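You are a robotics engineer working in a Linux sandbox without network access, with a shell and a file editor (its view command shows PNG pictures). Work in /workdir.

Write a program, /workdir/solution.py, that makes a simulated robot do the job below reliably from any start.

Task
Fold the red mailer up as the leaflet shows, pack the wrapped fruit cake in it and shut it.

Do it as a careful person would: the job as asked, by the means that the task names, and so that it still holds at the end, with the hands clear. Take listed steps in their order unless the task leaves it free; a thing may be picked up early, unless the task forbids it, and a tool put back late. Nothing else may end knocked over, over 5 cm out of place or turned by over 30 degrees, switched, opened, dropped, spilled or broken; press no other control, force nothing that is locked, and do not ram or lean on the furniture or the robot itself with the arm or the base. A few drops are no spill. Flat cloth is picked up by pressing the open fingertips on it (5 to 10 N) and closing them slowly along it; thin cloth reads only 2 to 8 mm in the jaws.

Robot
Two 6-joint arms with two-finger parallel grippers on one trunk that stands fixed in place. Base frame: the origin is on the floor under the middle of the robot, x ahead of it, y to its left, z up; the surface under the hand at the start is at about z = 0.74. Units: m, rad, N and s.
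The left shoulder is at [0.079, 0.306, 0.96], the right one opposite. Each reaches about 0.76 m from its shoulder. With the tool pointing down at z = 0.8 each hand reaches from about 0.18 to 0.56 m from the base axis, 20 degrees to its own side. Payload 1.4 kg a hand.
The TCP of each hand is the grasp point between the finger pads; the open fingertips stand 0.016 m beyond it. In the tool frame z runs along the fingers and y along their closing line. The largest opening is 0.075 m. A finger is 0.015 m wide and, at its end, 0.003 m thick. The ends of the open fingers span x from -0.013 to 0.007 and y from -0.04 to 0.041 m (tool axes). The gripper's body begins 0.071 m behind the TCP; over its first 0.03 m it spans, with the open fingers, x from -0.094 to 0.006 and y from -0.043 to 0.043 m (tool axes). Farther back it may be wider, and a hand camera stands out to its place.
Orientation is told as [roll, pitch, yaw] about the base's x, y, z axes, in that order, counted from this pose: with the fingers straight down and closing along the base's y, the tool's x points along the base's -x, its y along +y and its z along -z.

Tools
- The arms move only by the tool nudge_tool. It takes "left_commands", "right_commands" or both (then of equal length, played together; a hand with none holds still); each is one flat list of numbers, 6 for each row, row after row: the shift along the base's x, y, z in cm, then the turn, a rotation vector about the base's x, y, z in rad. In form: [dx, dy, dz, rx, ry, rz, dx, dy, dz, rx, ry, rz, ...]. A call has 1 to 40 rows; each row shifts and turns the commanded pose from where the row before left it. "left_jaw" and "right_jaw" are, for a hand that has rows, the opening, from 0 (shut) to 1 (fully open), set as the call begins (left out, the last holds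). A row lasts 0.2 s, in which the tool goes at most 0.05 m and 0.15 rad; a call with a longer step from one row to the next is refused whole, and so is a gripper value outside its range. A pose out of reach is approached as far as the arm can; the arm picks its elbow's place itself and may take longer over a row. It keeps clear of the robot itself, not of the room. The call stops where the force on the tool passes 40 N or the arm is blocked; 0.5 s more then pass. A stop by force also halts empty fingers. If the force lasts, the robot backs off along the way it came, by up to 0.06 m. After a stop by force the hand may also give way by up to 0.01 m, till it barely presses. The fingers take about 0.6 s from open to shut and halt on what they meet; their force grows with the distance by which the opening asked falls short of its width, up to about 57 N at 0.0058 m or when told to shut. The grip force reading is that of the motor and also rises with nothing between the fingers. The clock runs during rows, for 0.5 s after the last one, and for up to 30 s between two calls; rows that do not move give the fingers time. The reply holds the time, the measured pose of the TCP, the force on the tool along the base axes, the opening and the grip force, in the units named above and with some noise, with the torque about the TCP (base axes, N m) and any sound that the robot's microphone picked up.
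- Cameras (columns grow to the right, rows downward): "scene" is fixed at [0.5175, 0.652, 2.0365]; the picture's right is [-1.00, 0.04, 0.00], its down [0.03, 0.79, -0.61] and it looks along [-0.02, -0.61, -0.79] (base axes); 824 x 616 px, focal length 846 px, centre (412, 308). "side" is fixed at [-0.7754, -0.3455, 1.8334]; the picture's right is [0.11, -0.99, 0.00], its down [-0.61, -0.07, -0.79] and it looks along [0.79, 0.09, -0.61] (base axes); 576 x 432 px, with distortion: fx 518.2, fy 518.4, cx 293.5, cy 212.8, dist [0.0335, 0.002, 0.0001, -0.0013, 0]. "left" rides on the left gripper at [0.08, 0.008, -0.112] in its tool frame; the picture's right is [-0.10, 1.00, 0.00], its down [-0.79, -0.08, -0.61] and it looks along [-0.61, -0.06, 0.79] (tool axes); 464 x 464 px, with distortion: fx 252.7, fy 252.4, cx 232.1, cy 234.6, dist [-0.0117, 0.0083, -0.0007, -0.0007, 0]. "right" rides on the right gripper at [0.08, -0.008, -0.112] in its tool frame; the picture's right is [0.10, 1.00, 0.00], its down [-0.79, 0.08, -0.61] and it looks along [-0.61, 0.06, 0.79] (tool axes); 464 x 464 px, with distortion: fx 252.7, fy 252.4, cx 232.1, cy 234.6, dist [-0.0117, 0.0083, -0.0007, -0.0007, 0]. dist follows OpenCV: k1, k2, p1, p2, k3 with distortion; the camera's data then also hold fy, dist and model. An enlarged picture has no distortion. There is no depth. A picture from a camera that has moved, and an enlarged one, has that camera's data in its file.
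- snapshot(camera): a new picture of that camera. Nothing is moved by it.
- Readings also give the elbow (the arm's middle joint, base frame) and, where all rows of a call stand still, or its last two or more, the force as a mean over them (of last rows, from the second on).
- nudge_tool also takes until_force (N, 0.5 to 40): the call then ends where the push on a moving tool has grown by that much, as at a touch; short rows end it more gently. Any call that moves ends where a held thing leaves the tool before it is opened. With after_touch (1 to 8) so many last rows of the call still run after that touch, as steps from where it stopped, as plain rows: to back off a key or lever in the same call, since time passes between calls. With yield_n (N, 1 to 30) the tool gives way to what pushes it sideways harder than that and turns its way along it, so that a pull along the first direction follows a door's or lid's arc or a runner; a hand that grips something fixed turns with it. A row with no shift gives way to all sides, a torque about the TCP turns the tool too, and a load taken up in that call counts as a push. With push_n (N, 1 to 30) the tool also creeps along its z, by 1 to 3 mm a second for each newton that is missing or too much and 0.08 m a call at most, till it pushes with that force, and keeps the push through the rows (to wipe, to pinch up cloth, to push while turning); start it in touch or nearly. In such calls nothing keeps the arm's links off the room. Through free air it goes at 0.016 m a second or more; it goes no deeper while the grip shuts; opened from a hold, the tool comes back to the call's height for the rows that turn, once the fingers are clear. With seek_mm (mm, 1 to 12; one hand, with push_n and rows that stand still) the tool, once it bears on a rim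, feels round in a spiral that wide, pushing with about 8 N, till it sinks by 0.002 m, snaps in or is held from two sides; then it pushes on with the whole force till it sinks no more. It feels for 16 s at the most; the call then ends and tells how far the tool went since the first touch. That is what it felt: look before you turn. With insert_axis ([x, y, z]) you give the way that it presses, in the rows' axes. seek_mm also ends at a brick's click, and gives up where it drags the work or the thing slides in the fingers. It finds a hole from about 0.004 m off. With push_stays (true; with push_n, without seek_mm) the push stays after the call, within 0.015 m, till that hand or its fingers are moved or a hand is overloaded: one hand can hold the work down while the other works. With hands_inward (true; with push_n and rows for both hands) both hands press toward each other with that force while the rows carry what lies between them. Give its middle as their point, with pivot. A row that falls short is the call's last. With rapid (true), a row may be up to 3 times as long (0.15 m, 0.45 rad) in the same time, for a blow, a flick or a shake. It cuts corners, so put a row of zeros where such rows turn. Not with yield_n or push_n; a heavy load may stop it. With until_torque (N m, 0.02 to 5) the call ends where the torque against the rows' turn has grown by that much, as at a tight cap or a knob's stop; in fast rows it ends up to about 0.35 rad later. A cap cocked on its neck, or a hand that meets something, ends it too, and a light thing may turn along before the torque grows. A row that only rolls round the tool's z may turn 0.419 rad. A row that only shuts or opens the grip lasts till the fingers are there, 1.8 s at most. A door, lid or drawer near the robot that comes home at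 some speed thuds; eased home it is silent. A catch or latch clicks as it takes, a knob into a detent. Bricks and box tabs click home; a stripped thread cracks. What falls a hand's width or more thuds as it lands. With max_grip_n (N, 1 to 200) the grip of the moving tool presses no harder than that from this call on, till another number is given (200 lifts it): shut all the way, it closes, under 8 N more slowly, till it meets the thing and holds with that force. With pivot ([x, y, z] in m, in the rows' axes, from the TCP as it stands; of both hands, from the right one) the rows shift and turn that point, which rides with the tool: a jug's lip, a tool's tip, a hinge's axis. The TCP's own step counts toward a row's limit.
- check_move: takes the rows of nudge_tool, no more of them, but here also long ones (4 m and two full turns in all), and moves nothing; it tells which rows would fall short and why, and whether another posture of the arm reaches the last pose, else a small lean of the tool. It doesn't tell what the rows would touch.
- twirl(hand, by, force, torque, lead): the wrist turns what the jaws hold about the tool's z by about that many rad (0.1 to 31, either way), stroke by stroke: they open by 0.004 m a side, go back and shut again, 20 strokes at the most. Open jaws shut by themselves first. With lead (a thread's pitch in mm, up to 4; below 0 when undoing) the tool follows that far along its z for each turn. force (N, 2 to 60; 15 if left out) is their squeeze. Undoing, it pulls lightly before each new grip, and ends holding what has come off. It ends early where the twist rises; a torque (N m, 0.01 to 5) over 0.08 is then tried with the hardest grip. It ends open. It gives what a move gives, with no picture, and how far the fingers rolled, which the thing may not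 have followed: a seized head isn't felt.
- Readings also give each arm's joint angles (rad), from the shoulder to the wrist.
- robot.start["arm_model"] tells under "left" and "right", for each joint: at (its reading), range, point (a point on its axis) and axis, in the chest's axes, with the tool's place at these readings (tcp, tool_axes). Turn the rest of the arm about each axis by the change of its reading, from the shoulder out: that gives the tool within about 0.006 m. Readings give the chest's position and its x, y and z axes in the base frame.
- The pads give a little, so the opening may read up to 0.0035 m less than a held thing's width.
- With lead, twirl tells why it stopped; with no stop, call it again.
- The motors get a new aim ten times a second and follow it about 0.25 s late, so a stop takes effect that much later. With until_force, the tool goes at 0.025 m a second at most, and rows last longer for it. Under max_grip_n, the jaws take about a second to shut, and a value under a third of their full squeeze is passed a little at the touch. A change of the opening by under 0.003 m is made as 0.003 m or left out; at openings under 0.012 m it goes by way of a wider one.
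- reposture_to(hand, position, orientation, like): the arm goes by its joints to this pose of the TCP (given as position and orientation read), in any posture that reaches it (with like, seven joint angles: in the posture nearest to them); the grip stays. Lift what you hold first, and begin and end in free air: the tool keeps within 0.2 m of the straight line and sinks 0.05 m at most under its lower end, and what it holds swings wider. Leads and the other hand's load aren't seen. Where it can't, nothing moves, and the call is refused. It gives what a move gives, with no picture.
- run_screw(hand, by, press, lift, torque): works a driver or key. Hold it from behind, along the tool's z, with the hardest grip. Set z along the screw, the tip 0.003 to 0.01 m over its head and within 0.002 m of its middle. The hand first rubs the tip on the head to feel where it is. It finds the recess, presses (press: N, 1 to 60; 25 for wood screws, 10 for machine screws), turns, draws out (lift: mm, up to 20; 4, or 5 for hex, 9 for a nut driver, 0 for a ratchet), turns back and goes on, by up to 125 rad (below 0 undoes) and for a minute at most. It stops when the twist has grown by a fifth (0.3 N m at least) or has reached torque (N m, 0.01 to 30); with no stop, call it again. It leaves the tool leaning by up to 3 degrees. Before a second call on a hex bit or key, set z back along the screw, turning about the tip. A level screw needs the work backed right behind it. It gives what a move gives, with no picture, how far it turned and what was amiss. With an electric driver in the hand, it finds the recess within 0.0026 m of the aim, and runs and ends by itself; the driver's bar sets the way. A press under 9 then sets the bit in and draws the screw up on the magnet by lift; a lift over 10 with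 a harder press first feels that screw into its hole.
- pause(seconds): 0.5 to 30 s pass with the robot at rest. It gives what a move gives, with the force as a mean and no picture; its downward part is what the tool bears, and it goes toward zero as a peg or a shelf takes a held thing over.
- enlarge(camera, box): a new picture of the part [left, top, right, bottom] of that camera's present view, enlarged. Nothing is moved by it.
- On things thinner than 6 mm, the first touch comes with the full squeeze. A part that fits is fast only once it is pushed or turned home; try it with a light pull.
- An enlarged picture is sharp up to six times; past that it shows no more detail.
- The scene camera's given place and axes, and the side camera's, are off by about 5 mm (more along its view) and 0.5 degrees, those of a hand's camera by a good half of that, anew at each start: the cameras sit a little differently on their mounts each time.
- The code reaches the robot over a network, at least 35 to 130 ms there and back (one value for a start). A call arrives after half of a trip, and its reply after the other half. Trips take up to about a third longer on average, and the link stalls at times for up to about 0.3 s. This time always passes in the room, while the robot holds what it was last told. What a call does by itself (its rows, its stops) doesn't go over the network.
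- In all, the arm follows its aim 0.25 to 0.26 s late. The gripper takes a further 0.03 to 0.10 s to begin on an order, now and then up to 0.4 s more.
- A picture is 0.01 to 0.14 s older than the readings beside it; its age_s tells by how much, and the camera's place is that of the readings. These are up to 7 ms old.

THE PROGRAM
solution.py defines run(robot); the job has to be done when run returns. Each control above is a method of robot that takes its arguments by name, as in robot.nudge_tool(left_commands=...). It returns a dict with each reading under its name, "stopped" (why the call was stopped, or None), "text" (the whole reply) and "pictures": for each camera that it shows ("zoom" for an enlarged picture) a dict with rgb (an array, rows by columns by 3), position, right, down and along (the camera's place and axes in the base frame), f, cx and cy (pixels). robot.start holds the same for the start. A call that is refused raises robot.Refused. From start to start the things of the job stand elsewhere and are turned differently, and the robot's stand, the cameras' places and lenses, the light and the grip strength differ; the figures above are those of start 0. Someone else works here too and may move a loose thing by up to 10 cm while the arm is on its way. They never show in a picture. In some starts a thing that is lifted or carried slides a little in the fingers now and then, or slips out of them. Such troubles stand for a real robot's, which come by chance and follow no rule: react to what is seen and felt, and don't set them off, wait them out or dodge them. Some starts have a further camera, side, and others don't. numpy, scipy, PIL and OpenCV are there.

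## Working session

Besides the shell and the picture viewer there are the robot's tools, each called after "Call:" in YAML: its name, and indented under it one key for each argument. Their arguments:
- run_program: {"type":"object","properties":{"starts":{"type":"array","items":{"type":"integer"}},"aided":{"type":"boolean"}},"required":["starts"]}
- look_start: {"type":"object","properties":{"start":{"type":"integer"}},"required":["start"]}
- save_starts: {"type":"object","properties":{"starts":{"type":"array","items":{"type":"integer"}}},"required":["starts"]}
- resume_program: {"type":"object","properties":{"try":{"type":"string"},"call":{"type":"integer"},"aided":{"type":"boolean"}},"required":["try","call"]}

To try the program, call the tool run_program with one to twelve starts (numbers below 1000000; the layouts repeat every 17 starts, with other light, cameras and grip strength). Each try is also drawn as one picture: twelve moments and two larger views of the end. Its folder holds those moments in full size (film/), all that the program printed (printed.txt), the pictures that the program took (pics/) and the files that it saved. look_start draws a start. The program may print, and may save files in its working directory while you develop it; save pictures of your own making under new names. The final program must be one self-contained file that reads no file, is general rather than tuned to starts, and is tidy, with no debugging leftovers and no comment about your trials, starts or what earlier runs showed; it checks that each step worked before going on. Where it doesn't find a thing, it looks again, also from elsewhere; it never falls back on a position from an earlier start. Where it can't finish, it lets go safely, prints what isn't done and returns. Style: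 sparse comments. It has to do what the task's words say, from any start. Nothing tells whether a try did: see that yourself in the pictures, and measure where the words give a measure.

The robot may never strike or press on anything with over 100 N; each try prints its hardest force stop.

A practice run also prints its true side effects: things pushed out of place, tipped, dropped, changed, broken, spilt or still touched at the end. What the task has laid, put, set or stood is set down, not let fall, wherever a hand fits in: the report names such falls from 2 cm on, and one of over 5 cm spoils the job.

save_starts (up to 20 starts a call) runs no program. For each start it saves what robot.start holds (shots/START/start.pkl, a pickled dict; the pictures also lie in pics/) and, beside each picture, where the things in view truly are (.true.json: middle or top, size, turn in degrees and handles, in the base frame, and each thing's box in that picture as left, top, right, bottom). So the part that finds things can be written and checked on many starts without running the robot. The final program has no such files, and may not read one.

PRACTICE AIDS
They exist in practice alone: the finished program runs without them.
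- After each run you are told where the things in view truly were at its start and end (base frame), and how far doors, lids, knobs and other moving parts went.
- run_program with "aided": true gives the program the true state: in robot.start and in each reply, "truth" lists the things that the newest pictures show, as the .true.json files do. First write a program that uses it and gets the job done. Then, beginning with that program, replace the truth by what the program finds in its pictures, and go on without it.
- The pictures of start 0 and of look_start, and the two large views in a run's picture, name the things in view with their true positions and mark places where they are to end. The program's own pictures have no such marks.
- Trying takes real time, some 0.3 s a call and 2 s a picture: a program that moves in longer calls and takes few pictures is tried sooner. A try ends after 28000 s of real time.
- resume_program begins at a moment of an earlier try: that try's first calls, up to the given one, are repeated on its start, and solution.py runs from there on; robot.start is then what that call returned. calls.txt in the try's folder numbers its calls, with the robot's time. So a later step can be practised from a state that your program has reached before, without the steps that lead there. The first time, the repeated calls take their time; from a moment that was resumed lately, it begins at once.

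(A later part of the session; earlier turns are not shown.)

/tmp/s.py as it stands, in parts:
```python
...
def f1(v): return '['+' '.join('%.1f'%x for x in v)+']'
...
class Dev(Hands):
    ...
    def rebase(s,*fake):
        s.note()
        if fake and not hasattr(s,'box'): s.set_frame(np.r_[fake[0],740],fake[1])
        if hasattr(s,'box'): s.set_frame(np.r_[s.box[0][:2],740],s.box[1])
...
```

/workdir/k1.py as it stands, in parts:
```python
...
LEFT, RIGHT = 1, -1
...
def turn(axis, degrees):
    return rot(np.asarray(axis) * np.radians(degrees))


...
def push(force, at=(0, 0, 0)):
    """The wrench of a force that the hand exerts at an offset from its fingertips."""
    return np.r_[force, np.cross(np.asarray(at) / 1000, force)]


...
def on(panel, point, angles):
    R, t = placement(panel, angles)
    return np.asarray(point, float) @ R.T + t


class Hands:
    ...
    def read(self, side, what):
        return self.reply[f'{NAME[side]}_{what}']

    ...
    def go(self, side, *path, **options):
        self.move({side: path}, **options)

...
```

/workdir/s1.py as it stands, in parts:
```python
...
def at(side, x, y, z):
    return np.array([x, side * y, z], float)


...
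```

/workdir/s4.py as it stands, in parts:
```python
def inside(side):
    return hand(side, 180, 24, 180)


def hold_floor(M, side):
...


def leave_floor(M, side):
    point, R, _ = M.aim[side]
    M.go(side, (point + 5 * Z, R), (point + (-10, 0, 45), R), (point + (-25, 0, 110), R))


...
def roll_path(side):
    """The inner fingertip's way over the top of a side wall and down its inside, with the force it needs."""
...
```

```bash
cd /workdir && cat st2.py dev.py s1.py s2.py s3.py s4.py x3.py x1.py b.sh
```

```text
ST2={'arm_model': {'left': {'at': [0.54838, 0.28938, 0.0, 1.45281, 1.39958, 1.56486, 0.54646], 'range': [[-2.58309, 3.01942], [-1.53589, 2.05949], [0.0, 0.0], [0.03491, 3.05433], [-1.53589, 1.53589], [0.03491, 3.10669], [-2.05949, 2.05949]], 'point': [[0.06, 0.3, -0.0409], [0.0771, 0.2896, 0.0], [0.0771, 0.2896, 0.0], [0.1413, 0.2503, 0.253], [0.3561, 0.1191, 0.2704], [0.3898, 0.0985, 0.1964], [0.356, 0.1189, 0.1611]], 'axis': [[0.0, 0.0, -1.0], [0.5213, 0.8533, 0.0], [0.0, 0.0, 0.0], [0.5213, 0.8533, 0.0], [0.5213, 0.8533, 0.0], [0.8533, -0.5213, -0.0002], [0.0032, 0.005, 1.0]], 'slides': [False, False, False, False, False, False, False], 'tcp': [0.3115, 0.1184, 0.0302], 'tool_axes': [[-1.0, 0.002, 0.0032], [0.002, 1.0, -0.005], [-0.0032, -0.005, -1.0]]}, 'right': {'at': [0.52726, 0.25185, 0.0, 1.49732, 1.38946, 1.56591, 0.525], 'range': [[-2.58309, 3.01942], [-1.53589, 2.05949], [0.0, 0.0], [0.03491, 3.05433], [-1.53589, 1.53589], [0.03491, 3.10669], [-2.05949, 2.05949]], 'point': [[0.06, -0.3, -0.0409], [0.0773, -0.2899, 0.0], [0.0773, -0.2899, 0.0], [0.1341, -0.2568, 0.2557], [0.3517, -0.1301, 0.2713], [0.386, -0.1102, 0.1974], [0.3519, -0.1299, 0.162]], 'axis': [[0.0, 0.0, 1.0], [-0.5031, 0.8642, 0.0], [0.0, 0.0, 0.0], [-0.5031, 0.8642, 0.0], [-0.5031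, 0.8642, 0.0], [-0.8642, -0.5031, -0.003], [0.0001, 0.0057, -1.0]], 'slides': [False, False, False, False, False, False, False], 'tcp': [0.3079, -0.1292, 0.031], 'tool_axes': [[-1.0, -0.0023, -0.0001], [-0.0023, 1.0, 0.0057], [0.0001, 0.0057, -1.0]]}}, 'chest position': [-0.0, -0.0, 0.9599], 'pictures': {'scene': {'position': [0.9935, -0.0817, 1.6642], 'right': [-0.0026, 1.0, 0.0], 'down': [0.8257, 0.0022, -0.5642], 'along': [-0.5642, -0.0015, -0.8257], 'f': 672.5, 'cx': 412.0, 'cy': 308.0, 'age_s': 0.07}, 'right': {'position': [0.227, -0.1382, 1.1031], 'right': [-0.099, 0.9951, 0.0064], 'down': [0.787, 0.0745, 0.6125], 'along': [0.6089, 0.0657, -0.7904], 'f': 252.7, 'cx': 232.1, 'cy': 234.6, 'fy': 252.4, 'dist': [-0.0117, 0.0083, -0.0007, -0.0007, 0.0], 'model': 'radial', 'age_s': 0.042}, 'left': {'position': [0.2315, 0.1273, 1.1019], 'right': [0.1001, 0.995, -0.0048], 'down': [0.7891, -0.0765, 0.6095], 'along': [0.6061, -0.0648, -0.7927], 'f': 252.7, 'cx': 232.1, 'cy': 234.6, 'fy': 252.4, 'dist': [-0.0117, 0.0083, -0.0007, -0.0007, 0.0], 'model': 'radial', 'age_s': 0.037}, 'side': {'position': [0.3004, 0.7853, 1.2702], 'right': [-0.9826, -0.1857, 0.0], 'down': [-0.0827, 0.4378, -0.8953], 'along': [0.1662, -0.8797, -0.4455], 'f': 581.5, 'cx': 293.5, 'cy': 212.8, 'fy': 581.7, 'dist': [0.0335, 0.002, 0.0001, -0.0013, 0.0], 'model': 'radial', 'age_s': 0.049}}}
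for c in ST2["pictures"].values():
    for k in ("position","right","down","along"): c[k]=np.array(c[k])


import pickle, os
DQ={RIGHT:np.radians([-0.6,1.2,-1.5,2.2,1.4,-1.4]),LEFT:np.radians([0,-0.8,1.8,-1.8,-0.3,4.2])}
TN={'front wall':'front','back wall':'back','lid':'lid','tuck flap':'flap'}
for _s in SIDES:
    for _a,_b in (('front ear','front ear'),('back ear','back ear'),('outer wall','outer'),('wall top','rim'),('inner wall','inner'),('lid wing','wing')): TN[NAME[_s]+' '+_a]=(_b,_s)
def sn(k): return k[:2] if isinstance(k,str) else 'RL'[k[1]>0]+(k[0][0]+'e' if 'ear' in k[0] else k[0][0])
def f1(v): return '['+' '.join('%.1f'%x for x in v)+']'
def f0(v): return '['+' '.join('%d'%round(x) for x in v)+']'
def project0(c,P):
    d=np.asarray(P)/1000-c['position']; z=d@c['along']
    return np.stack([d@c['right']/z*c['f']+c['cx'],d@c['down']/z*c['f']+c['cy']],-1)
class Dev(Hands):
    def __init__(s,robot,cen=None,psi=0,dq=DQ):
        s.st=robot.start if 'scene' in robot.start.get('pictures',{}) and 'arm_model' in robot.start else ST2
        Hands.__init__(s,robot,s.st); s.ang={}; s.shown={}; s.cake=None
        for k in SIDES: s.arms[k].offsets=dq[k]
        s.sync()
        if cen is not None: s.set_frame(np.r_[cen,740],psi)
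        s.note()
    def note(s):
        for t in s.reply.get('truth',[]):
            if t['name']=='red mailer': s.box=(np.array(t['centre'])*1000,t['yaw']+90,t['tilt'])
            elif 'cake' in t['name']: s.cake=(np.array(t['centre'])*1000,t['yaw'],t['tilt'])
            elif t['name'][11:] in TN: s.ang[TN[t['name'][11:]]]=t['now']
    def rebase(s,*fake):
        s.note()
        if fake and not hasattr(s,'box'): s.set_frame(np.r_[fake[0],740],fake[1])
        if hasattr(s,'box'): s.set_frame(np.r_[s.box[0][:2],740],s.box[1])
    def move(s,paths,tag=None,**k):
        try: Hands.move(s,paths,**k)
        except Trouble as e:
            s.say('TROUBLE %s %s'%(tag,e),paths); raise
        s.note()
        if tag: s.say(tag,paths)
        elif s.extra(): print(s.extra())
    def extra(s):
        return ''.join(' <'+l[:150]+'>' for l in s.reply['text'].split('\n') if l and not l.startswith(('t:','left_','right_','left joints','right joints','chest','stops so','stopped')))
    def say(s,tag,hs=()):
        s.note(); o=tag
        for h in hs: o+=' %s%s e%s F%s w%.1f/%.0f'%(NAME[h][0],f0(s.tip(h)[0]),f0(s.tip(h)[0]-s.aim[h][0]),f0(s.axes.T@s.reply.get(NAME[h]+'_mean force',s.read(h,'ft_force'))),s.opening(h),s.read(h,'grasp_force'))
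        if hasattr(s,'box'):
            b='box%s %.0f/%s'%(f0(s.axes.T@(s.box[0]-s.origin)),s.box[1]-np.degrees(rotvec(s.axes)[2]),s.box[2])
            if b!=s.shown.get('box'): o+=' '+b; s.shown['box']=b
        for k,v in s.ang.items():
            if abs(v-s.shown.get(k,0))>1.5: o+=' %s=%d'%(sn(k),round(v)); s.shown[k]=v
        print(o+s.extra())
    def look(s,p=(0,0,30),w=260,cam='scene'):
        u,v=project0(s.st['pictures'][cam],s.origin+s.axes@np.array(p))
        return s.robot.enlarge(camera=cam,box=[int(u-w*2/3),int(v-w/2),int(u+w*2/3),int(v+w/2)])


def unit(v):
    return np.asarray(v, float) / np.linalg.norm(v)


def at(side, x, y, z):
    return np.array([x, side * y, z], float)


def park(M, *sides):
    M.move({s: [(np.r_[M.aim[s][0][:2], max(M.aim[s][0][2], 130)], None), (at(s, -70, 230, 230), hand(s, 150))] for s in sides})


def sole(R, opening=0.0):
    """How far the lowest corner of the fingertips lies below their middle."""
    return 6 * abs(R[2, 0]) + (opening / 2 + 3) * abs(R[2, 1])


def press(M, side, x, y, R, force=22, height=CARD):
    """Comes down on the card and keeps leaning on it."""
    point = np.array([x, y, height + sole(R)])
    M.go(side, (point + 12 * Z, R))
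    M.go(side, (point + 2 * Z, R), (point - force / 7 * Z, R, -force * Z), step=5, hold=1, tag='press')


def release(M, side, height=110):
    point, R, _ = M.aim[side]
    M.go(side, (point + 5 * Z, R), (point + 18 * Z, R), (np.r_[point[:2], height], R))


def front_wall(M, top=156):
    R = hand(LEFT, 90, 25)
    y = 78

    def finger(angle, force=4.2):
        angles = {'front': angle}
        normal, along = placement('front', angles)[0][:, 2], placement('front', angles)[0][:, 0]
        if angle < 90:
            point = on('front', (-124, y, 0), angles) - (np.interp(angle, [30, 70], [-1, 4]), 0, np.interp(angle, [30, 70], [20, 14]))
        else:
            point = on('front', (-112, y, -4), angles)
        return point, turn(Y, np.interp(angle, [30, 70], [-20, 0])) @ R, push(force * (normal + along * np.interp(angle, [15, 70], [1.8, 0])))

    start, Rb, _ = finger(0, 0)
    M.move({RIGHT: [((20, -15, 70), hand(RIGHT, 180, 25))], LEFT: [((-130, y + 10, 90), Rb)]}, jaws=0, max_grip_n=200)
    press(M, RIGHT, 20, -15, hand(RIGHT, 180, 25))
    M.go(LEFT, (start + (-14, 6, 40), Rb))
    M.go(LEFT, (start + (-12, 6, 0), Rb), (start, Rb, 7 * X), step=10, hold=1, tag='edge')
    for a0, a1, n in ((3, 60, 16), (70, top, 12)):
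        M.go(LEFT, *[finger(a, np.interp(a, [120, 156], [4.2, 7.5])) for a in np.linspace(a0, a1, n)], tag='arc')
    M.wait(10); M.say('held', SIDES)
    M.go(LEFT, *[finger(a, f) for a, f in ((148, 3), (140, 2), (125, 1.5), (110, 1), (95, 0), (80, 0))], tag='off')
    M.move({s: [(M.aim[s][0] + 5 * Z, None), (np.r_[M.aim[s][0][:2], 100], None)] for s in SIDES}, tag='front done')


def drag(M, goal, yaw):
    c, psi = M.axes.T @ (np.r_[goal, 740] - M.origin), yaw - np.degrees(rotvec(M.axes)[2])
    def where(s, f, z): return turn(Z, psi * f) @ at(s, 0, 95 if s > 0 else 140, z) + c * f
    def spot(s, f, z, P=0, drag=0):
        return where(s, f, z), turn(Z, psi * f) @ hand(s, 150, 10), -P * Z + drag * unit(where(s, f + 0.01, z) - where(s, f, z))
    M.move({s: [spot(s, 0, 60), spot(s, 0, 14)] for s in SIDES}, jaws=0)
    M.move({s: [spot(s, 0, 5), spot(s, 0, 2, 8)] for s in SIDES}, step=5)
    M.move({s: [spot(s, f, 2, 8, 4) for f in np.linspace(0., 1, 10)] for s in SIDES}, hold=2, tag='dragged')
    M.move({s: [spot(s, 1, 2, 8), spot(s, 1, 5), spot(s, 1, 60)] for s in SIDES}, tag='up')


def take_front(M, side, y, lean=0, force=35):
    """Grips the standing front wall by its faces."""
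    angle = M.ang['front']
    R = turn(Y, angle - 90) @ hand(side, 90, lean)
    grip, above = (on('front', (-61.5 - r, side * y, 1.5), M.ang) for r in (24, 85))
    M.go(side, (above, R), jaws=32)
    M.go(side, (grip, R), hold=1)
    M.grip(side, 0, force)
    M.say('gripped', [side])
    return grip, R


def tilted(side, point, R, angle):
    """The pose that tips the card up about the far end of the side panel on this side."""
    pivot, roll = at(side, 0, 238, 0), turn(X, -side * angle)
    return pivot + roll @ (point - pivot), roll @ R


def blend(x, knots, axes):
    """Tool axes part way along a list of them."""
    place = np.interp(x, knots, range(len(knots)))
    i = min(int(place), len(knots) - 2)
    return rot((place - i) * rotvec(axes[i + 1] @ axes[i].T)) @ axes[i]


UNDER_LID = hand(LEFT, 218, 56, 133)


def behind_lid(angle, moment=1.0, y=55, x=None):
    """The left fingertip on the outside of the lid, bending the back wall to this angle."""
    x = x or np.interp(angle, [20, 80, 95, 112], [280, 262, 258, 232])
    angles = {'back': angle, 'lid': min(moment, 1) * np.interp(x, [124, 260], [0, 11])}
    point = on('lid', (x, y, np.interp(angle, [20, 80, 112], [-20, -14, -3])), angles)
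    R = blend(angle, [50, 90, 115, 145], [UNDER_LID, hand(LEFT, 160, 50, 115), hand(LEFT, 105, 14, 70), hand(LEFT, 120, 10, 150)])
    return point, R, moment * 270 / (x - 61.5) * placement('lid', angles)[0][:, 2]


def lift_back_wall(M):
    M.go(LEFT, ((100, 150, 110), hand(LEFT, 180, 40, 133)), ((275, 125, 70), UNDER_LID), ((275, 125, 16), UNDER_LID), jaws=0)
    grip, R = take_front(M, RIGHT, 45)
    M.go(RIGHT, tilted(RIGHT, grip, R, 7), hold=2, tag='tilt')
    M.go(LEFT, ((280, 68, 16), UNDER_LID), step=25, tag='under')
    M.go(RIGHT, (grip, R), step=10, tag='lowered')
    R = turn(Y, 4) @ hand(RIGHT, 90)
    M.go(RIGHT, ((-64, -45, 14), R), jaws=62)
    M.go(RIGHT, ((-64, -45, 7), R), ((-64, -45, 2), R, push(-22 * Z, 32 * X)), step=5, hold=1, tag='pinned')
    M.go(LEFT, *[behind_lid(a) for a in np.linspace(10, 95, 12)], tag='arc')
    M.wait(3)
    M.go(LEFT, *[behind_lid(a, f) for a, f in ((85, 0.8), (70, 0.4), (55, 0), (35, 0))], tag='back')
    release(M, RIGHT)


def crease_back_wall(M, top=156):
    start = M.ang['back'] - 6
    R = hand(RIGHT, 170, 8)
    M.move({RIGHT: [((0, -205, 100), R)], LEFT: [behind_lid(start, 0, 170)]}, jaws=0, max_grip_n=200)
    press(M, RIGHT, 0, -205, R)
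    M.go(LEFT, behind_lid(start, 0), tag='under')
    M.go(LEFT, *[behind_lid(a, np.interp(a, [start, 100], [0, 1])) for a in np.linspace(start, 122, 10)], tag='arc')
    slide = [behind_lid(122, 0.8, x=x) for x in (200, 170, 140, 113)]
    M.go(LEFT, *slide, step=15, tag='slid')
    M.go(LEFT, *[behind_lid(a, np.interp(a, [122, top], [0.9, 1.45]), x=113) for a in np.linspace(126, top, 6)], tag='pressed')
    M.wait(10); M.say('held', SIDES)
    M.go(LEFT, *[behind_lid(a, 0.6, x=113) for a in (148, 140, 130)], *slide[::-1],
         *[behind_lid(a, np.interp(a, [90, 140], [0, 1])) for a in (122, 114, 106, 100, 94, 88, 82, 78)], tag='off')
    M.go(LEFT, behind_lid(78, 0, 170))
    release(M, RIGHT)
    M.say('back done')


def on_ear(M, side, wall, angle, moment=1.0):
    """A fingertip on the outside of an ear, bending it to this angle."""
    ear, sign = (f'{wall} ear', side), 1 if wall == 'back' else -1
    angles = {**M.ang, ear: angle}
    if wall == 'back':
        R = blend(angle, [0, 70, 140], [hand(side, 200, 54, 108), hand(side, 208, 54, 118), hand(side, 222, 54, 138)])
        height = np.interp(angle, [30, 100], [26, 32])
    else:
        R, height = hand(side, 242, 12, 125), 34
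    point = on(ear, (sign * (61.5 + height), side * 141, -4), angles)
    return point, R, moment * 2.1 * placement(ear, angles)[0][:, 2]


def hold_flat(M):
    R = hand(RIGHT, 170, 8)
    M.go(RIGHT, ((0, -205, 100), R), jaws=0, max_grip_n=200)
    press(M, RIGHT, 0, -205, R)


def fold_ear(M, side, wall, top=150):
    start, R, _ = on_ear(M, side, wall, 0, 0)
    room = 20 + 0.8 * max(0, -M.ang.get((f'{wall} ear', side), 0))
    if wall == 'back':
        start = start + room * X
        M.go(side, (at(side, 30, 195, 110), R), (at(side, start[0], 178, 70), R), (at(side, start[0], 160, 35), R), (start, R), tag='at ear')
    else:
        start = start - (room + 8) * X
        M.go(side, (np.r_[start[:2], 100], R), (start, R), tag='at ear')
    M.go(side, *[on_ear(M, side, wall, a, np.interp(a, [-10, 10], [0, 1])) for a in np.linspace(-10, top, 12)], tag='ear')
    M.wait(6)
    path = [on_ear(M, side, wall, a, np.interp(a, [85, top], [0, 1])) for a in np.linspace(top - 10, 70, 6)]
    point, R, _ = path[-1]
    M.go(side, *path, (point - 75 * R[:, 2], R), tag='off')


def square_walls(M):
    """Pushes both walls upright again."""
    R = hand(LEFT, 100, 15, 160)
    low, high = (on('front', (-104, 80, -6), {'front': a}) for a in (50, 95))
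    M.go(LEFT, (np.r_[low[:2], 100], R), (low, R))
    M.go(LEFT, (high, R, 2 * X), hold=12, step=15, tag='squared')
    M.go(LEFT, (low, R), (np.r_[low[:2], 110], R), ((0, 210, 170), hand(LEFT, 170, 40, 120)), behind_lid(58, 0, 175), behind_lid(58, 0), tag='behind')
    M.go(LEFT, *[behind_lid(a, 0.3) for a in (70, 84, 97)], hold=12, tag='squared')
    M.go(LEFT, behind_lid(85, 0), step=8)
    M.go(LEFT, behind_lid(72, 0), behind_lid(72, 0, 180), tag='off')


def inside(side):
    return hand(side, 180, 24, 180)


def hold_floor(M, side):
    M.go(side, ((-35, side * 62, 110), inside(side)), ((-22, side * 62, 45), inside(side)), jaws=0, max_grip_n=200)
    press(M, side, -13, side * 62, inside(side))


def leave_floor(M, side):
    point, R, _ = M.aim[side]
    M.go(side, (point + 5 * Z, R), (point + (-10, 0, 45), R), (point + (-25, 0, 110), R))


def crease_side(M, side, top=64):
    """Rolls the mailer over the foot of a side wall, so that the table bends that wall up."""
    grip, R = take_front(M, side, 68, -12, 200)
    hinge, upright = at(side, 0, 108.2, 0), turn(Y, 90 - M.ang['front'])
    foot = np.array([-61.5, 0, 1.5])
    grip, R = foot + upright @ (grip - foot), upright @ R

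    def rolled(angle, moment):
        roll = turn(X, -side * angle)
        point = hinge + roll @ (grip - hinge)
        return point, roll @ R, push(-4 * Z, hinge - point + 30 * -X * 0) * (1, 1, 1, 1, 0, 0) + np.r_[0, 0, 0, -side * 0.17 * moment, 0, 0]

    M.go(side, rolled(0, 0), tag='upright')
    for a0, a1 in ((8, 30), (38, top)):
        M.go(side, *[rolled(a, 1) for a in np.linspace(a0, a1, 4)], tag='rolled')
    M.look((0, side * 90, 40), 240)
    M.wait(8)
    M.go(side, *[rolled(a, a > 40) for a in np.linspace(top - 8, 0, 8)], (grip, R), tag='back')
    M.grip(side, 30)
    M.go(side, (grip + 75 * Z, R), tag='let go')


def roll_path(side):
    """The inner fingertip's way over the top of a side wall and down its inside, with the force it needs."""
    for a in (15, 30, 45, 60, 75, 88):
        s, c = np.sin(np.radians(a)), np.cos(np.radians(a))
        yield at(side, -8, 108 + 133 * c + np.interp(a, [15, 30, 60], [10, -2, 4]), 133 * s - 20), 1.3 * (a > 20) * at(side, 0, -1, c)
    for a in (0, 20, 40, 60, 80, 100, 115):
        s, c = np.sin(np.radians(a)), np.cos(np.radians(a))
        yield at(side, -8, 106 - 47 * s + 3 * c, 66 + 47 * c + 3 * s), 3.2 * at(side, 0, -c, -s)


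def roll_side(M, side, gap=54):
    R, half = inside(side), at(side, 0, gap / 2 + 1.5, 0)
    path = []
    for i, (point, force) in enumerate(roll_path(side)):
        lean = turn(X, -side * np.interp(i, [2, 6], [25, 0]))
        path.append((point + lean @ half, lean @ R, push(force, -lean @ half)))
    M.go(side, (np.r_[path[0][0][:2], 130], path[0][1]), path[0], jaws=gap, tag='outside')
    for i, j in ((1, 3), (3, 7), (7, 10), (10, 12), (12, 13)):
        M.go(side, *path[i:j], step=20, hold=1, tag='roll')
    M.look((0, side * 90, 40), 160)
    M.go(side, (at(side, -8, 111 - gap / 2, 30), R, -2 * Z), step=15, hold=1, tag='down')
    for w in (42, 30, 20):
        M.go(side, (at(side, -8, 110 - w / 2, 26), R), jaws=w, hold=2, tag='close')
    M.look((0, side * 90, 40), 160)
    M.go(side, (at(side, -8, 105, 26), R), jaws=0, max_grip_n=30, hold=6, tag='squeeze')
    M.go(side, (at(side, -8, 105, 23), R, -12 * Z), hold=4, tag='seat')
    M.look((0, side * 90, 40), 160)


def run(robot):
    M = Dev(robot, (370, -50), 0)
    M.rebase((389, 65), -8)
    if not hasattr(M, 'box'): M.ang.update(back=90, front=85)
    M.go(LEFT, ((60, 240, 150), hand(LEFT, 180, 45, 120)), ((-40, 190, 130), inside(LEFT)))
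    hold_floor(M, LEFT)
    fold_ear(M, RIGHT, 'back'); fold_ear(M, RIGHT, 'front')
    leave_floor(M, LEFT); M.go(LEFT, (at(LEFT, -40, 190, 130), None))
    M.rebase()
    hold_flat(M)
    fold_ear(M, LEFT, 'back'); fold_ear(M, LEFT, 'front')
    square_walls(M)
    release(M, RIGHT)
    M.go(LEFT, ((0, 210, 170), hand(LEFT, 170, 30, 130)), ((-70, 190, 130), hand(LEFT, 100)))
    M.rebase()
    s = LEFT
    crease_side(M, s)
    M.go(s, (at(s, -40, 220, 140), inside(s)))
    M.rebase()
    hold_floor(M, -s)
    roll_side(M, s)
    M.go(s, (at(s, -8, 105, 26), None), jaws=30, hold=4, tag='let go')
    M.go(s, (at(s, -30, 105, 110), None), tag='up')
    leave_floor(M, -s)
    M.look((0, 60, 40), 200)


def run(robot):
    M = Dev(robot, (370, -50), 0)
    park(M, LEFT, RIGHT)
    c = np.array([632 - 370, 167 + 50, 14.]); R = hand(LEFT, 200, 30, 200)
    M.go(LEFT, (c + 80 * Z, R), (c, R), jaws=JAWS, hold=2)
    M.grip(LEFT, 0, 5, hold=8)
    d = np.array([250, 410, 14.]); R2 = hand(LEFT, 180, 30, 180)
    M.go(LEFT, (c + 25 * Z, R, 3.5 * Z), (d + 25 * Z, R2, 3.5 * Z), step=20, hold=1, tag='carry'); print(M.cake)
    M.go(LEFT, (d, R2), step=8, hold=1, tag='down')
    M.grip(LEFT, JAWS); M.go(LEFT, (d + 90 * Z, R2)); print(M.cake)
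    for k in range(2):
        M.rebase(); drag(M, (385, 81), 0)
    M.rebase((385, 81), 0); print(M.origin)
    front_wall(M)
cat k1.py st2.py dev.py "$@" > solution.py
```

Call:
resume_program:
  try: "044_start2"
  call: 50
  aided: true

```text
start 2: the program ran to its end; ended at 301 s after 68 calls; force stops 0; side effects: none; picture: runs/046_start2/film.png
truly, at the start (base frame, m): red mailer middle [0.37, -0.065, 0.741], turned -117.0 degrees; wrapped fruit cake middle [0.632, 0.167, 0.759], turned 20.0 degrees; red mailer inside top [0.374, -0.066, 0.743], turned -117.0 degrees; red mailer left front ear middle [0.35, 0.095, 0.741], turned to -0.0 degrees (shut 90.0, open 0.0); red mailer right outer wall middle [0.306, -0.189, 0.741], turned to 0.0 degrees (shut 90.0, open 0.0); red mailer right front ear middle [0.228, -0.14, 0.741], turned to -0.0 degrees (shut 90.0, open 0.0); red mailer right wall top middle [0.29, -0.22, 0.741], turned to 0.0 degrees (shut 90.0, open 0.0); red mailer front wall middle [0.288, -0.022, 0.741], turned to 0.0 degrees (shut 90.0, open 0.0); red mailer right inner wall middle [0.275, -0.25, 0.741], turned to 0.0 degrees (shut 90.0, open 0.0); red mailer right back ear middle [0.391, -0.224, 0.741], turned to 0.0 degrees (shut 90.0, open 0.0); red mailer left outer wall middle [0.435, 0.06, 0.741], turned to 0.0 degrees (shut 90.0, open 0.0); red mailer left wall top middle [0.451, 0.091, 0.741], turned to 0.0 degrees (shut 90.0, open 0.0); red mailer back wall middle [0.453, -0.107, 0.741], turned to -0.0 degrees (shut 90.0, open 0.0); red mailer left inner wall middle [0.466, 0.121, 0.741], turned to 0.0 degrees (shut 90.0, open 0.0); red mailer right lid wing middle [0.48, -0.256, 0.741], turned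 to 0.0 degrees (shut 90.0, open 0.0); red mailer lid middle [0.534, -0.149, 0.741], turned to -0.0 degrees (shut 90.0, open 0.0)
truly, at the end (base frame, m): red mailer middle [0.391, 0.066, 0.741], turned -98.0 degrees; wrapped fruit cake middle [0.613, 0.366, 0.759], turned 0.0 degrees; red mailer inside top [0.395, 0.065, 0.743], turned -98.0 degrees; red mailer left inner wall middle [0.408, 0.181, 0.805], turned to 60.5 degrees (shut 90.0, open 0.0); red mailer left wall top middle [0.413, 0.211, 0.794], turned to 53.2 degrees (shut 90.0, open 0.0); red mailer left front ear middle [0.37, 0.176, 0.774], turned to 87.0 degrees (shut 90.0, open 0.0); red mailer right front ear middle [0.339, -0.035, 0.774], turned to 85.8 degrees (shut 90.0, open 0.0); red mailer left lid wing middle [0.478, 0.175, 0.865], turned to 0.1 degrees (shut 90.0, open 0.0); red mailer left outer wall middle [0.41, 0.192, 0.766], turned to 51.2 degrees (shut 90.0, open 0.0); red mailer front wall middle [0.327, 0.075, 0.773], turned to 84.8 degrees (shut 90.0, open 0.0); red mailer left back ear middle [0.443, 0.167, 0.774], turned to 83.6 degrees (shut 90.0, open 0.0); red mailer right back ear middle [0.411, -0.048, 0.774], turned to 80.9 degrees (shut 90.0, open 0.0); red mailer right lid wing middle [0.442, -0.064, 0.865], turned to 0.5 degrees (shut 90.0, open 0.0); red mailer lid middle [0.46, 0.055, 0.864], turned to 0.8 degrees (shut 90.0, open 0.0); red mailer right outer wall middle [0.37, -0.073, 0.745], turned to 6.2 degrees (shut 90.0, open 0.0); red mailer back wall middle [0.454, 0.056, 0.773], turned to 85.7 degrees (shut 90.0, open 0.0)
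truly, parts that move: red mailer left front ear turns from 90 (shut) to 0 (open) degrees: -0 at the start, -5 to 152.4 on the way, 87 at the end; red mailer right outer wall turns from 90 (shut) to 0 (open) degrees: 0 at the start, -21.2 to 6.2 on the way, 6.2 at the end; red mailer right front ear turns from 90 (shut) to 0 (open) degrees: -0 at the start, -5 to 146.1 on the way, 85.8 at the end; red mailer right wall top turns from 90 (shut) to 0 (open) degrees: 0 at the start, -6.8 to 0 on the way, -0.4 at the end; red mailer front wall turns from 90 (shut) to 0 (open) degrees: 0 at the start, 0 to 92.1 on the way, 84.8 at the end; red mailer right inner wall turns from 90 (shut) to 0 (open) degrees: 0 at the start, -5.9 to 0.5 on the way, -0 at the end; red mailer right back ear turns from 90 (shut) to 0 (open) degrees: 0 at the start, -27.5 to 138.6 on the way, 80.9 at the end; red mailer left outer wall turns from 90 (shut) to 0 (open) degrees: 0 at the start, 0 to 90.4 on the way, 51.2 at the end
 Rbe=-28 Lbe=-27 ba=92 fr=81 Lfe=-5
at ear r[109 -141 32] e[1 0 5] F[0 0 0] w0.0/43
ear r[41 -77 39] e[3 -1 6] F[-2 -2 1] w0.0/43 Rbe=137 ba=79
off r[9 -176 83] e[2 0 3] F[1 0 -1] w0.0/42 Rbe=81
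at ear r[-104 -140 38] e[1 1 4] F[0 0 1] w0.0/43
ear r[-49 -79 41] e[-4 -3 2] F[0 -1 0] w0.0/43 Rfe=146 fr=71
off r[-51 -137 118] e[0 -1 1] F[1 1 -1] w0.0/43 Rfe=86
press r[1 -212 -1] e[1 -7 -1] F[2 0 20] w0.0/43
at ear l[113 140 24] e[0 -1 -2] F[2 1 -1] w0.0/43 box[0 0 2] -0/0
ear l[48 77 38] e[2 1 1] F[-1 0 1] w0.0/43 box[0 0 1] -0/0 Lbe=137 ba=72
off l[12 178 82] e[0 2 -2] F[1 1 -2] w0.0/43 Lbe=80
at ear l[-109 138 32] e[1 -3 1] F[1 1 1] w0.0/43 box[0 0 2] -0/0
ear l[-55 76 40] e[-3 -1 -2] F[1 1 0] w0.0/44 box[0 0 1] -0/0 Lfe=152
off l[-50 135 116] e[1 0 -2] F[0 0 -1] w0.0/43 Lfe=90
squared l[-63 79 44] e[2 -1 -1] F[-2 0 0] w0.0/43 box[0 0 2] -0/0 fr=92
behind l[187 55 165] e[1 0 -3] F[3 0 0] w0.0/43 box[0 0 1] -0/0 fr=85
squared l[46 55 194] e[5 0 0] F[0 0 0] w0.0/43 box[0 0 2] -0/0 fl=2 li=10 ba=92
off l[141 179 188] e[1 -1 -1] F[-2 -2 0] w0.0/43 box[0 0 1] -0/0 li=1
gripped l[-63 68 23] e[0 0 -2] F[-1 0 0] w1.9/56 box[1 0 2] -0/0
upright l[-62 67 23] e[-1 -1 -2] F[-2 0 2] w1.9/56 fr=90
rolled l[-61 87 40] e[0 1 -2] F[1 -1 0] w1.9/56 box[1 18 55] -1/29 Ri=-6 Rr=-7 Ro=-21 ba=88 Lo=28
rolled l[-63 115 46] e[-1 2 -2] F[0 -1 2] w1.9/56 box[2 67 98] -1/63 Ri=-2 Ro=-10 Lbe=85 ba=85 Lo=63
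back l[-61 68 25] e[1 0 -1] F[-1 0 0] w1.9/56 box[2 1 2] -0/0 Rr=0 Ro=6 Lbe=80 Lo=33
let go l[-59 68 98] e[3 0 -3] F[0 0 -1] w30.1/0 box[2 1 1] -1/0 fr=85
press r[-19 -67 0] e[-6 -5 -2] F[-2 -1 26] w0.0/43 box[0 0 1] 0/0
outside l[-5 273 1] e[3 0 -1] F[0 0 1] w54.1/0
roll l[-6 224 62] e[2 -5 0] F[1 0 -1] w54.1/0 Lo=41
roll l[-5 129 113] e[3 -9 0] F[-1 0 0] w54.1/0 Lbe=89 ba=83 Lr=6 Li=6 Lo=89
roll l[-6 92 91] e[2 -4 -1] F[0 0 2] w54.1/0 Lr=44 Li=14 Lo=90
roll l[-6 88 61] e[2 0 0] F[0 0 3] w54.1/0 Lr=86 Li=13 Lo=87
roll l[-6 92 48] e[2 1 0] F[1 -1 4] w54.1/0 Li=29
down l[-5 83 30] e[3 -1 0] F[1 0 2] w54.1/0 Lr=92 Li=39
close l[-4 87 27] e[4 -2 1] F[-1 0 3] w42.1/0 ba=85 Lr=95 Li=43 Lo=90
close l[-4 93 26] e[4 -2 0] F[0 0 1] w28.5/1 Li=56
close l[-4 97 27] e[4 -3 1] F[1 0 0] w20.0/1 box[0 0 1] 1/0 Lr=86 Li=80
squeeze l[-4 100 28] e[4 -5 2] F[1 0 3] w12.5/27 Lr=70 Li=103
seat l[-5 103 25] e[3 -2 2] F[-3 0 23] w8.6/28 Lr=67 Li=113
let go l[-11 103 23] e[-3 -2 -3] F[0 -1 -1] w29.8/0 box[0 0 1] 0/0 Lr=72 Li=95
up l[-30 104 109] e[0 -1 -1] F[0 1 -1] w29.8/0 Lbe=84 Lr=53 Lfe=87 Li=60 Lo=51
```

```bash
cd /workdir && ls runs/046_start2/ runs/046_start2/pics | head -40; cat runs/046_start2/calls.txt | tail -30 | cut -c1-150
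```

```text
runs/046_start2/:
calls.txt
film
film.png
pics
printed.txt
solution.py

runs/046_start2/pics:
122_zoom.json
122_zoom.png
139_zoom.json
139_zoom.png
146_zoom.json
146_zoom.png
149_zoom.json
149_zoom.png
153_zoom.json
153_zoom.png
89 249.7 s nudge_tool
90 249.8 s enlarge
91 258.4 s pause
92 262.5 s nudge_tool
93 264.3 s nudge_tool
94 265.3 s nudge_tool
95 268.5 s nudge_tool
96 270.3 s nudge_tool
97 271.1 s nudge_tool
98 273.6 s nudge_tool
99 275.8 s nudge_tool
100 277.6 s nudge_tool
101 279.8 s nudge_tool
102 281.2 s nudge_tool
103 282.4 s nudge_tool
104 283.4 s nudge_tool
105 283.5 s enlarge
106 284.8 s nudge_tool
107 286.0 s nudge_tool
108 287.2 s nudge_tool
109 288.8 s nudge_tool
110 290.8 s nudge_tool
111 290.9 s enlarge
112 293.0 s nudge_tool
113 295.0 s nudge_tool
114 295.1 s enlarge
115 297.1 s nudge_tool
116 298.3 s nudge_tool
117 300.7 s nudge_tool
118 300.8 s enlarge
```

View /workdir/runs/046_start2/film.png

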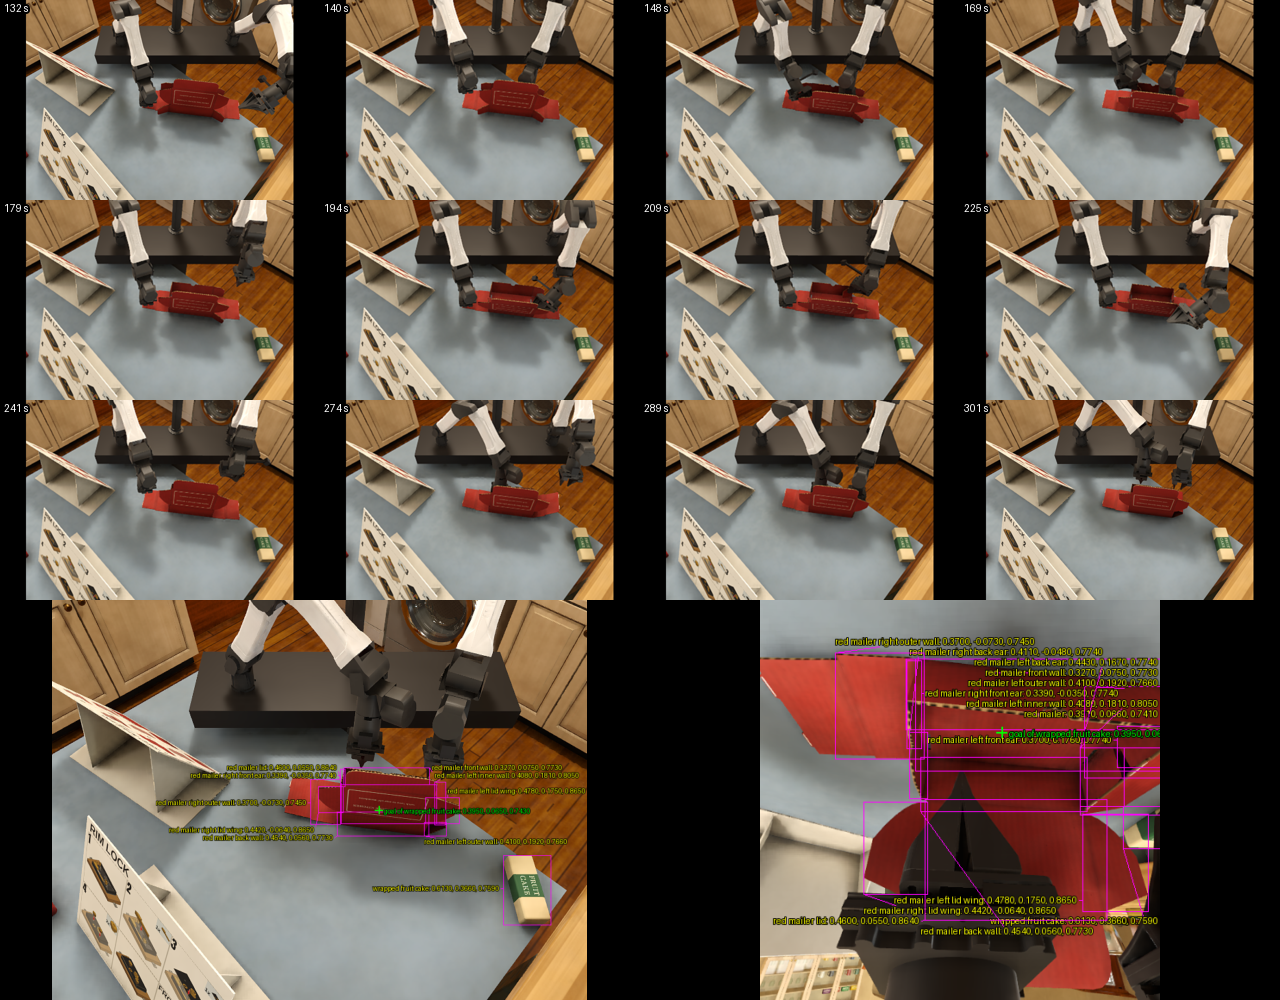

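```bash
cd /workdir
python3 - <<'E'
s=open('s4.py').read()
i=s.index('def roll_path')
s=s[:i]+'''def roll_path(side):
    """The inner fingertip's way over the top of a side wall, with the force it needs."""
    for a in (15, 30, 45, 60, 75, 88):
        s, c = np.sin(np.radians(a)), np.cos(np.radians(a))
        yield at(side, -8, 108 + 125 * c + np.interp(a, [15, 30, 60], [10, -2, 4]), 125 * s - 20), 1.3 * (a > 20) * at(side, 0, -1, c)
    for a in (0, 20, 40, 60, 80, 100, 115):
        s, c = np.sin(np.radians(a)), np.cos(np.radians(a))
        yield at(side, -8, 106 - 41 * s + 3 * c, 66 + 41 * c + 3 * s), 3.7 * at(side, 0, -c, -s)


def roll_side(M, side, gap=48):
    R, half = inside(side), at(side, 0, gap / 2 + 1.5, 0)
    path = []
    for i, (point, force) in enumerate(roll_path(side)):
        lean = turn(X, -side * np.interp(i, [2, 6], [25, 0]))
        path.append((point + lean @ half, lean @ R, push(force, -lean @ half)))
    M.go(side, (np.r_[path[0][0][:2], 130], path[0][1]), path[0], jaws=gap, tag='outside')
    for i, j in ((1, 7), (7, 10), (10, 12), (12, 13)):
        M.go(side, *path[i:j], step=20, hold=1, tag='roll')
    for w, z in ((44, 37), (38, 28), (31, 21), (24, 16), (18, 12), (13, 9)):
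        M.go(side, (at(side, -8, 110.5 - w / 2, z), R, -4 * Z), jaws=w, hold=1, tag='close')
    M.go(side, (at(side, -8, 105, 8), R, -4 * Z), jaws=0, max_grip_n=30, hold=6, tag='squeeze')
'''
open('s4.py','w').write(s)
E
cat > x3.py <<'E'


def run(robot):
    M = Dev(robot, (370, -50), 0)
    M.rebase((391, 66), -8)
    if not hasattr(M, 'box'): M.ang.update(back=90, front=85)
    s = LEFT
    hold_floor(M, -s)
    roll_side(M, s)
    M.go(s, (at(s, -8, 105, 12), None), jaws=30, hold=4, tag='let go')
    M.go(s, (at(s, -30, 105, 110), None), tag='up')
    leave_floor(M, -s)
E
sh b.sh s1.py s2.py s3.py s4.py x3.py; python3 fake.py 2 | tail -5
```

```text
close l[-13 102 9] e[-5 1 -3] F[0 0 1] w18.0/0
close l[-13 105 6] e[-5 1 -3] F[0 0 1] w13.0/0
squeeze l[-13 106 5] e[-5 1 -3] F[0 0 1] w65.0/0
let go l[-8 105 12] e[0 0 0] F[0 0 1] w30.0/0
up l[-30 105 110] e[0 0 0] F[0 0 1] w30.0/0
```

Call:
resume_program:
  try: "046_start2"
  call: 95
  aided: true

```text
start 2: the program crashed; ended at 291 s after 15 calls; force stops 1, the hardest at 41 N; side effects: cake box is still touched; cake box left side is still touched; cake box left inner is still touched; picture: runs/047_start2/film.png
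truly, at the start (base frame, m): red mailer middle [0.37, -0.065, 0.741], turned -117.0 degrees; wrapped fruit cake middle [0.632, 0.167, 0.759], turned 20.0 degrees; red mailer inside top [0.374, -0.066, 0.743], turned -117.0 degrees; red mailer left front ear middle [0.35, 0.095, 0.741], turned to -0.0 degrees (shut 90.0, open 0.0); red mailer right outer wall middle [0.306, -0.189, 0.741], turned to 0.0 degrees (shut 90.0, open 0.0); red mailer right front ear middle [0.228, -0.14, 0.741], turned to -0.0 degrees (shut 90.0, open 0.0); red mailer right wall top middle [0.29, -0.22, 0.741], turned to 0.0 degrees (shut 90.0, open 0.0); red mailer front wall middle [0.288, -0.022, 0.741], turned to 0.0 degrees (shut 90.0, open 0.0); red mailer right inner wall middle [0.275, -0.25, 0.741], turned to 0.0 degrees (shut 90.0, open 0.0); red mailer right back ear middle [0.391, -0.224, 0.741], turned to 0.0 degrees (shut 90.0, open 0.0); red mailer left outer wall middle [0.435, 0.06, 0.741], turned to 0.0 degrees (shut 90.0, open 0.0); red mailer left wall top middle [0.451, 0.091, 0.741], turned to 0.0 degrees (shut 90.0, open 0.0); red mailer back wall middle [0.453, -0.107, 0.741], turned to -0.0 degrees (shut 90.0, open 0.0); red mailer left inner wall middle [0.466, 0.121, 0.741], turned to 0.0 degrees (shut 90.0, open 0.0); red mailer right lid wing middle [0.48, -0.256, 0.741], turned to 0.0 degrees (shut 90.0, open 0.0); red mailer lid middle [0.534, -0.149, 0.741], turned to -0.0 degrees (shut 90.0, open 0.0)
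truly, at the end (base frame, m): red mailer middle [0.391, 0.066, 0.741], turned -99.0 degrees; wrapped fruit cake middle [0.613, 0.366, 0.759], turned 0.0 degrees; red mailer inside top [0.395, 0.065, 0.743], turned -99.0 degrees; red mailer left inner wall middle [0.406, 0.163, 0.776], turned to 104.0 degrees (shut 90.0, open 0.0); red mailer left outer wall middle [0.407, 0.173, 0.773], turned to 90.0 degrees (shut 90.0, open 0.0); red mailer left front ear middle [0.37, 0.175, 0.774], turned to 89.6 degrees (shut 90.0, open 0.0); red mailer left wall top middle [0.407, 0.169, 0.806], turned to 70.3 degrees (shut 90.0, open 0.0); red mailer left back ear middle [0.443, 0.164, 0.774], turned to 89.6 degrees (shut 90.0, open 0.0); red mailer right front ear middle [0.339, -0.035, 0.774], turned to 85.8 degrees (shut 90.0, open 0.0); red mailer front wall middle [0.328, 0.075, 0.773], turned to 84.9 degrees (shut 90.0, open 0.0); red mailer right back ear middle [0.411, -0.048, 0.774], turned to 81.0 degrees (shut 90.0, open 0.0); red mailer right outer wall middle [0.37, -0.073, 0.745], turned to 6.1 degrees (shut 90.0, open 0.0); red mailer back wall middle [0.454, 0.056, 0.773], turned to 85.9 degrees (shut 90.0, open 0.0); red mailer right wall top middle [0.365, -0.107, 0.749], turned to -0.4 degrees (shut 90.0, open 0.0); red mailer left lid wing middle [0.478, 0.174, 0.865], turned to 0.1 degrees (shut 90.0, open 0.0); red mailer right inner wall middle [0.36, -0.141, 0.752], turned to -0.0 degrees (shut 90.0, open 0.0)
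truly, parts that move: red mailer left front ear turns from 90 (shut) to 0 (open) degrees: -0 at the start, -5 to 152.4 on the way, 89.6 at the end; red mailer right outer wall turns from 90 (shut) to 0 (open) degrees: 0 at the start, -21.2 to 6.1 on the way, 6.1 at the end; red mailer right front ear turns from 90 (shut) to 0 (open) degrees: -0 at the start, -5 to 146.1 on the way, 85.8 at the end; red mailer right wall top turns from 90 (shut) to 0 (open) degrees: 0 at the start, -6.8 to 0 on the way, -0.4 at the end; red mailer front wall turns from 90 (shut) to 0 (open) degrees: 0 at the start, 0 to 92.1 on the way, 84.9 at the end; red mailer right inner wall turns from 90 (shut) to 0 (open) degrees: 0 at the start, -5.9 to 0.5 on the way, -0 at the end; red mailer right back ear turns from 90 (shut) to 0 (open) degrees: 0 at the start, -27.5 to 138.6 on the way, 81 at the end; red mailer left outer wall turns from 90 (shut) to 0 (open) degrees: 0 at the start, 0 to 90.4 on the way, 90 at the end
press r[-17 -65 0] e[-4 -3 -3] F[-2 -2 26] w0.0/43 box[0 0 1] 0/0 Ro=6 Rbe=81 Rfe=86 Lfe=89 Lo=33 Lbe=80 fr=85 ba=85
outside l[-6 262 3] e[2 1 1] F[0 1 1] w48.0/0
roll l[-7 125 109] e[1 -9 2] F[0 0 -1] w48.0/0 Li=6 Lr=6 Lo=89 Lbe=89 ba=83
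roll l[-7 94 93] e[1 -3 4] F[0 1 3] w48.0/0 Li=14 Lr=39 Lo=90
roll l[-7 91 64] e[1 0 2] F[0 -1 3] w48.2/0 Li=12 Lr=84 Lo=86
roll l[-7 93 55] e[1 0 3] F[-1 -2 2] w48.2/1 Li=24
close l[-8 89 39] e[0 0 2] F[0 0 2] w44.3/0 Li=40 Lr=90 Lo=89
close l[-7 91 29] e[1 -1 1] F[-1 -1 3] w38.2/1 Li=47 Lr=95 ba=85
close l[-7 94 23] e[1 -1 2] F[0 -1 3] w29.1/1 Li=57 Lr=98
close l[-8 97 21] e[0 -2 5] F[-4 0 17] w22.9/10 Li=66 Lr=96
close l[-8 98 19] e[0 -3 7] F[-8 3 28] w20.0/17 Li=78 Lr=86
close l[-9 101 17] e[-1 -3 8] F[-9 1 32] w15.5/20 Li=96 Lr=75
TROUBLE squeeze stopped in row 4 (left hand): the force on the tool passed its limit at 41 N (the readings are from after the stop); the commanded pose is now the measured one l[-7 100 22] e[0 0 0] F[-11 1 35] w12.6/22 Li=104 Lr=70
Traceback (most recent call last):
  File "solution.py", line 555, in run
    roll_side(M, s)
    ~~~~~~~~~^^^^^^
  File "solution.py", line 546, in roll_side
    M.go(side, (at(side, -8, 105, 8), R, -4 * Z), jaws=0, max_grip_n=30, hold=6, tag='squeeze')
    ~~~~^^^^^^^^^^^^^^^^^^^^^^^^^^^^^^^^^^^^^^^^^^^^^^^^^^^^^^^^^^^^^^^^^^^^^^^^^^^^^^^^^^^^^^^
  File "solution.py", line 244, in go
    self.move({side: path}, **options)
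    ~~~~~~~~~^^^^^^^^^^^^^^^^^^^^^^^^^
  File "solution.py", line 285, in move
    try: Hands.move(s,paths,**k)
         ~~~~~~~~~~^^^^^^^^^^^^^
  File "solution.py", line 241, in move
    raise Trouble(self.reply['stopped'] or 'an arm fell short of its aim')
<run_path>.Trouble: stopped in row 4 (left hand): the force on the tool passed its limit at 41 N (the readings are from after the stop); the commanded pose is now the measured one
```

```bash
cd /workdir && tail -16 runs/047_start2/calls.txt
cat > x3.py <<'E'


def run(robot):
    M = Dev(robot, (370, -50), 0)
    M.rebase((391, 66), -8)
    s = side = LEFT; R = inside(s)
    M.aim[s] = (at(s, -8, 110.5 - 31 / 2, 21), R, push(-4 * Z))
    def st():
        a = M.ang; print('   %.1f %.1f %.1f' % tuple(a.get((k, s), 0) for k in ('outer', 'rim', 'inner')), 'tab', f1(on(('inner', s), (32, 242, 1.5), a)))
    for w, z in ((24, 20), (18, 19.5), (14, 19)):
        M.go(side, (at(side, -8, 110.5 - w / 2, z), R, -4 * Z), jaws=w, hold=1, tag='close'); st()
    for f in (7, 12, 20, 30):
        M.go(side, (at(side, -8, 105, 18.5), R, -4 * Z), jaws=0, max_grip_n=f, hold=5, tag='squeeze%d' % f); st()
    for k in range(2):
        M.go(side, (at(side, -8, 105, 18.5), R, -6 * Z), jaws=13, max_grip_n=200, hold=3, tag='ease'); st()
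        M.go(side, (at(side, -8, 105, 18.5), R, -6 * Z), jaws=9.5, max_grip_n=200, hold=3, tag='again'); st()
    M.go(s, (at(s, -8, 105, 20), None), jaws=30, hold=4, tag='let go')
E
sh b.sh s1.py s2.py s3.py s4.py x3.py; python3 fake.py 2 | tail -3
```

```text
95 268.5 s nudge_tool
96 270.3 s nudge_tool
97 271.1 s nudge_tool
98 273.6 s nudge_tool
99 275.8 s nudge_tool
100 278.8 s nudge_tool
101 280.2 s nudge_tool
102 281.4 s nudge_tool
103 282.4 s nudge_tool
104 283.4 s nudge_tool
105 284.5 s nudge_tool
106 285.5 s nudge_tool
107 286.5 s nudge_tool
108 288.0 s nudge_tool
109 289.5 s nudge_tool
110 290.8 s nudge_tool
again l[-15 106 14] e[-7 1 -4] F[0 0 1] w65.0/0
   0.0 0.0 0.0 tab [32.0 242.0 1.5]
let go l[-8 105 20] e[0 0 0] F[0 0 1] w30.0/0
```

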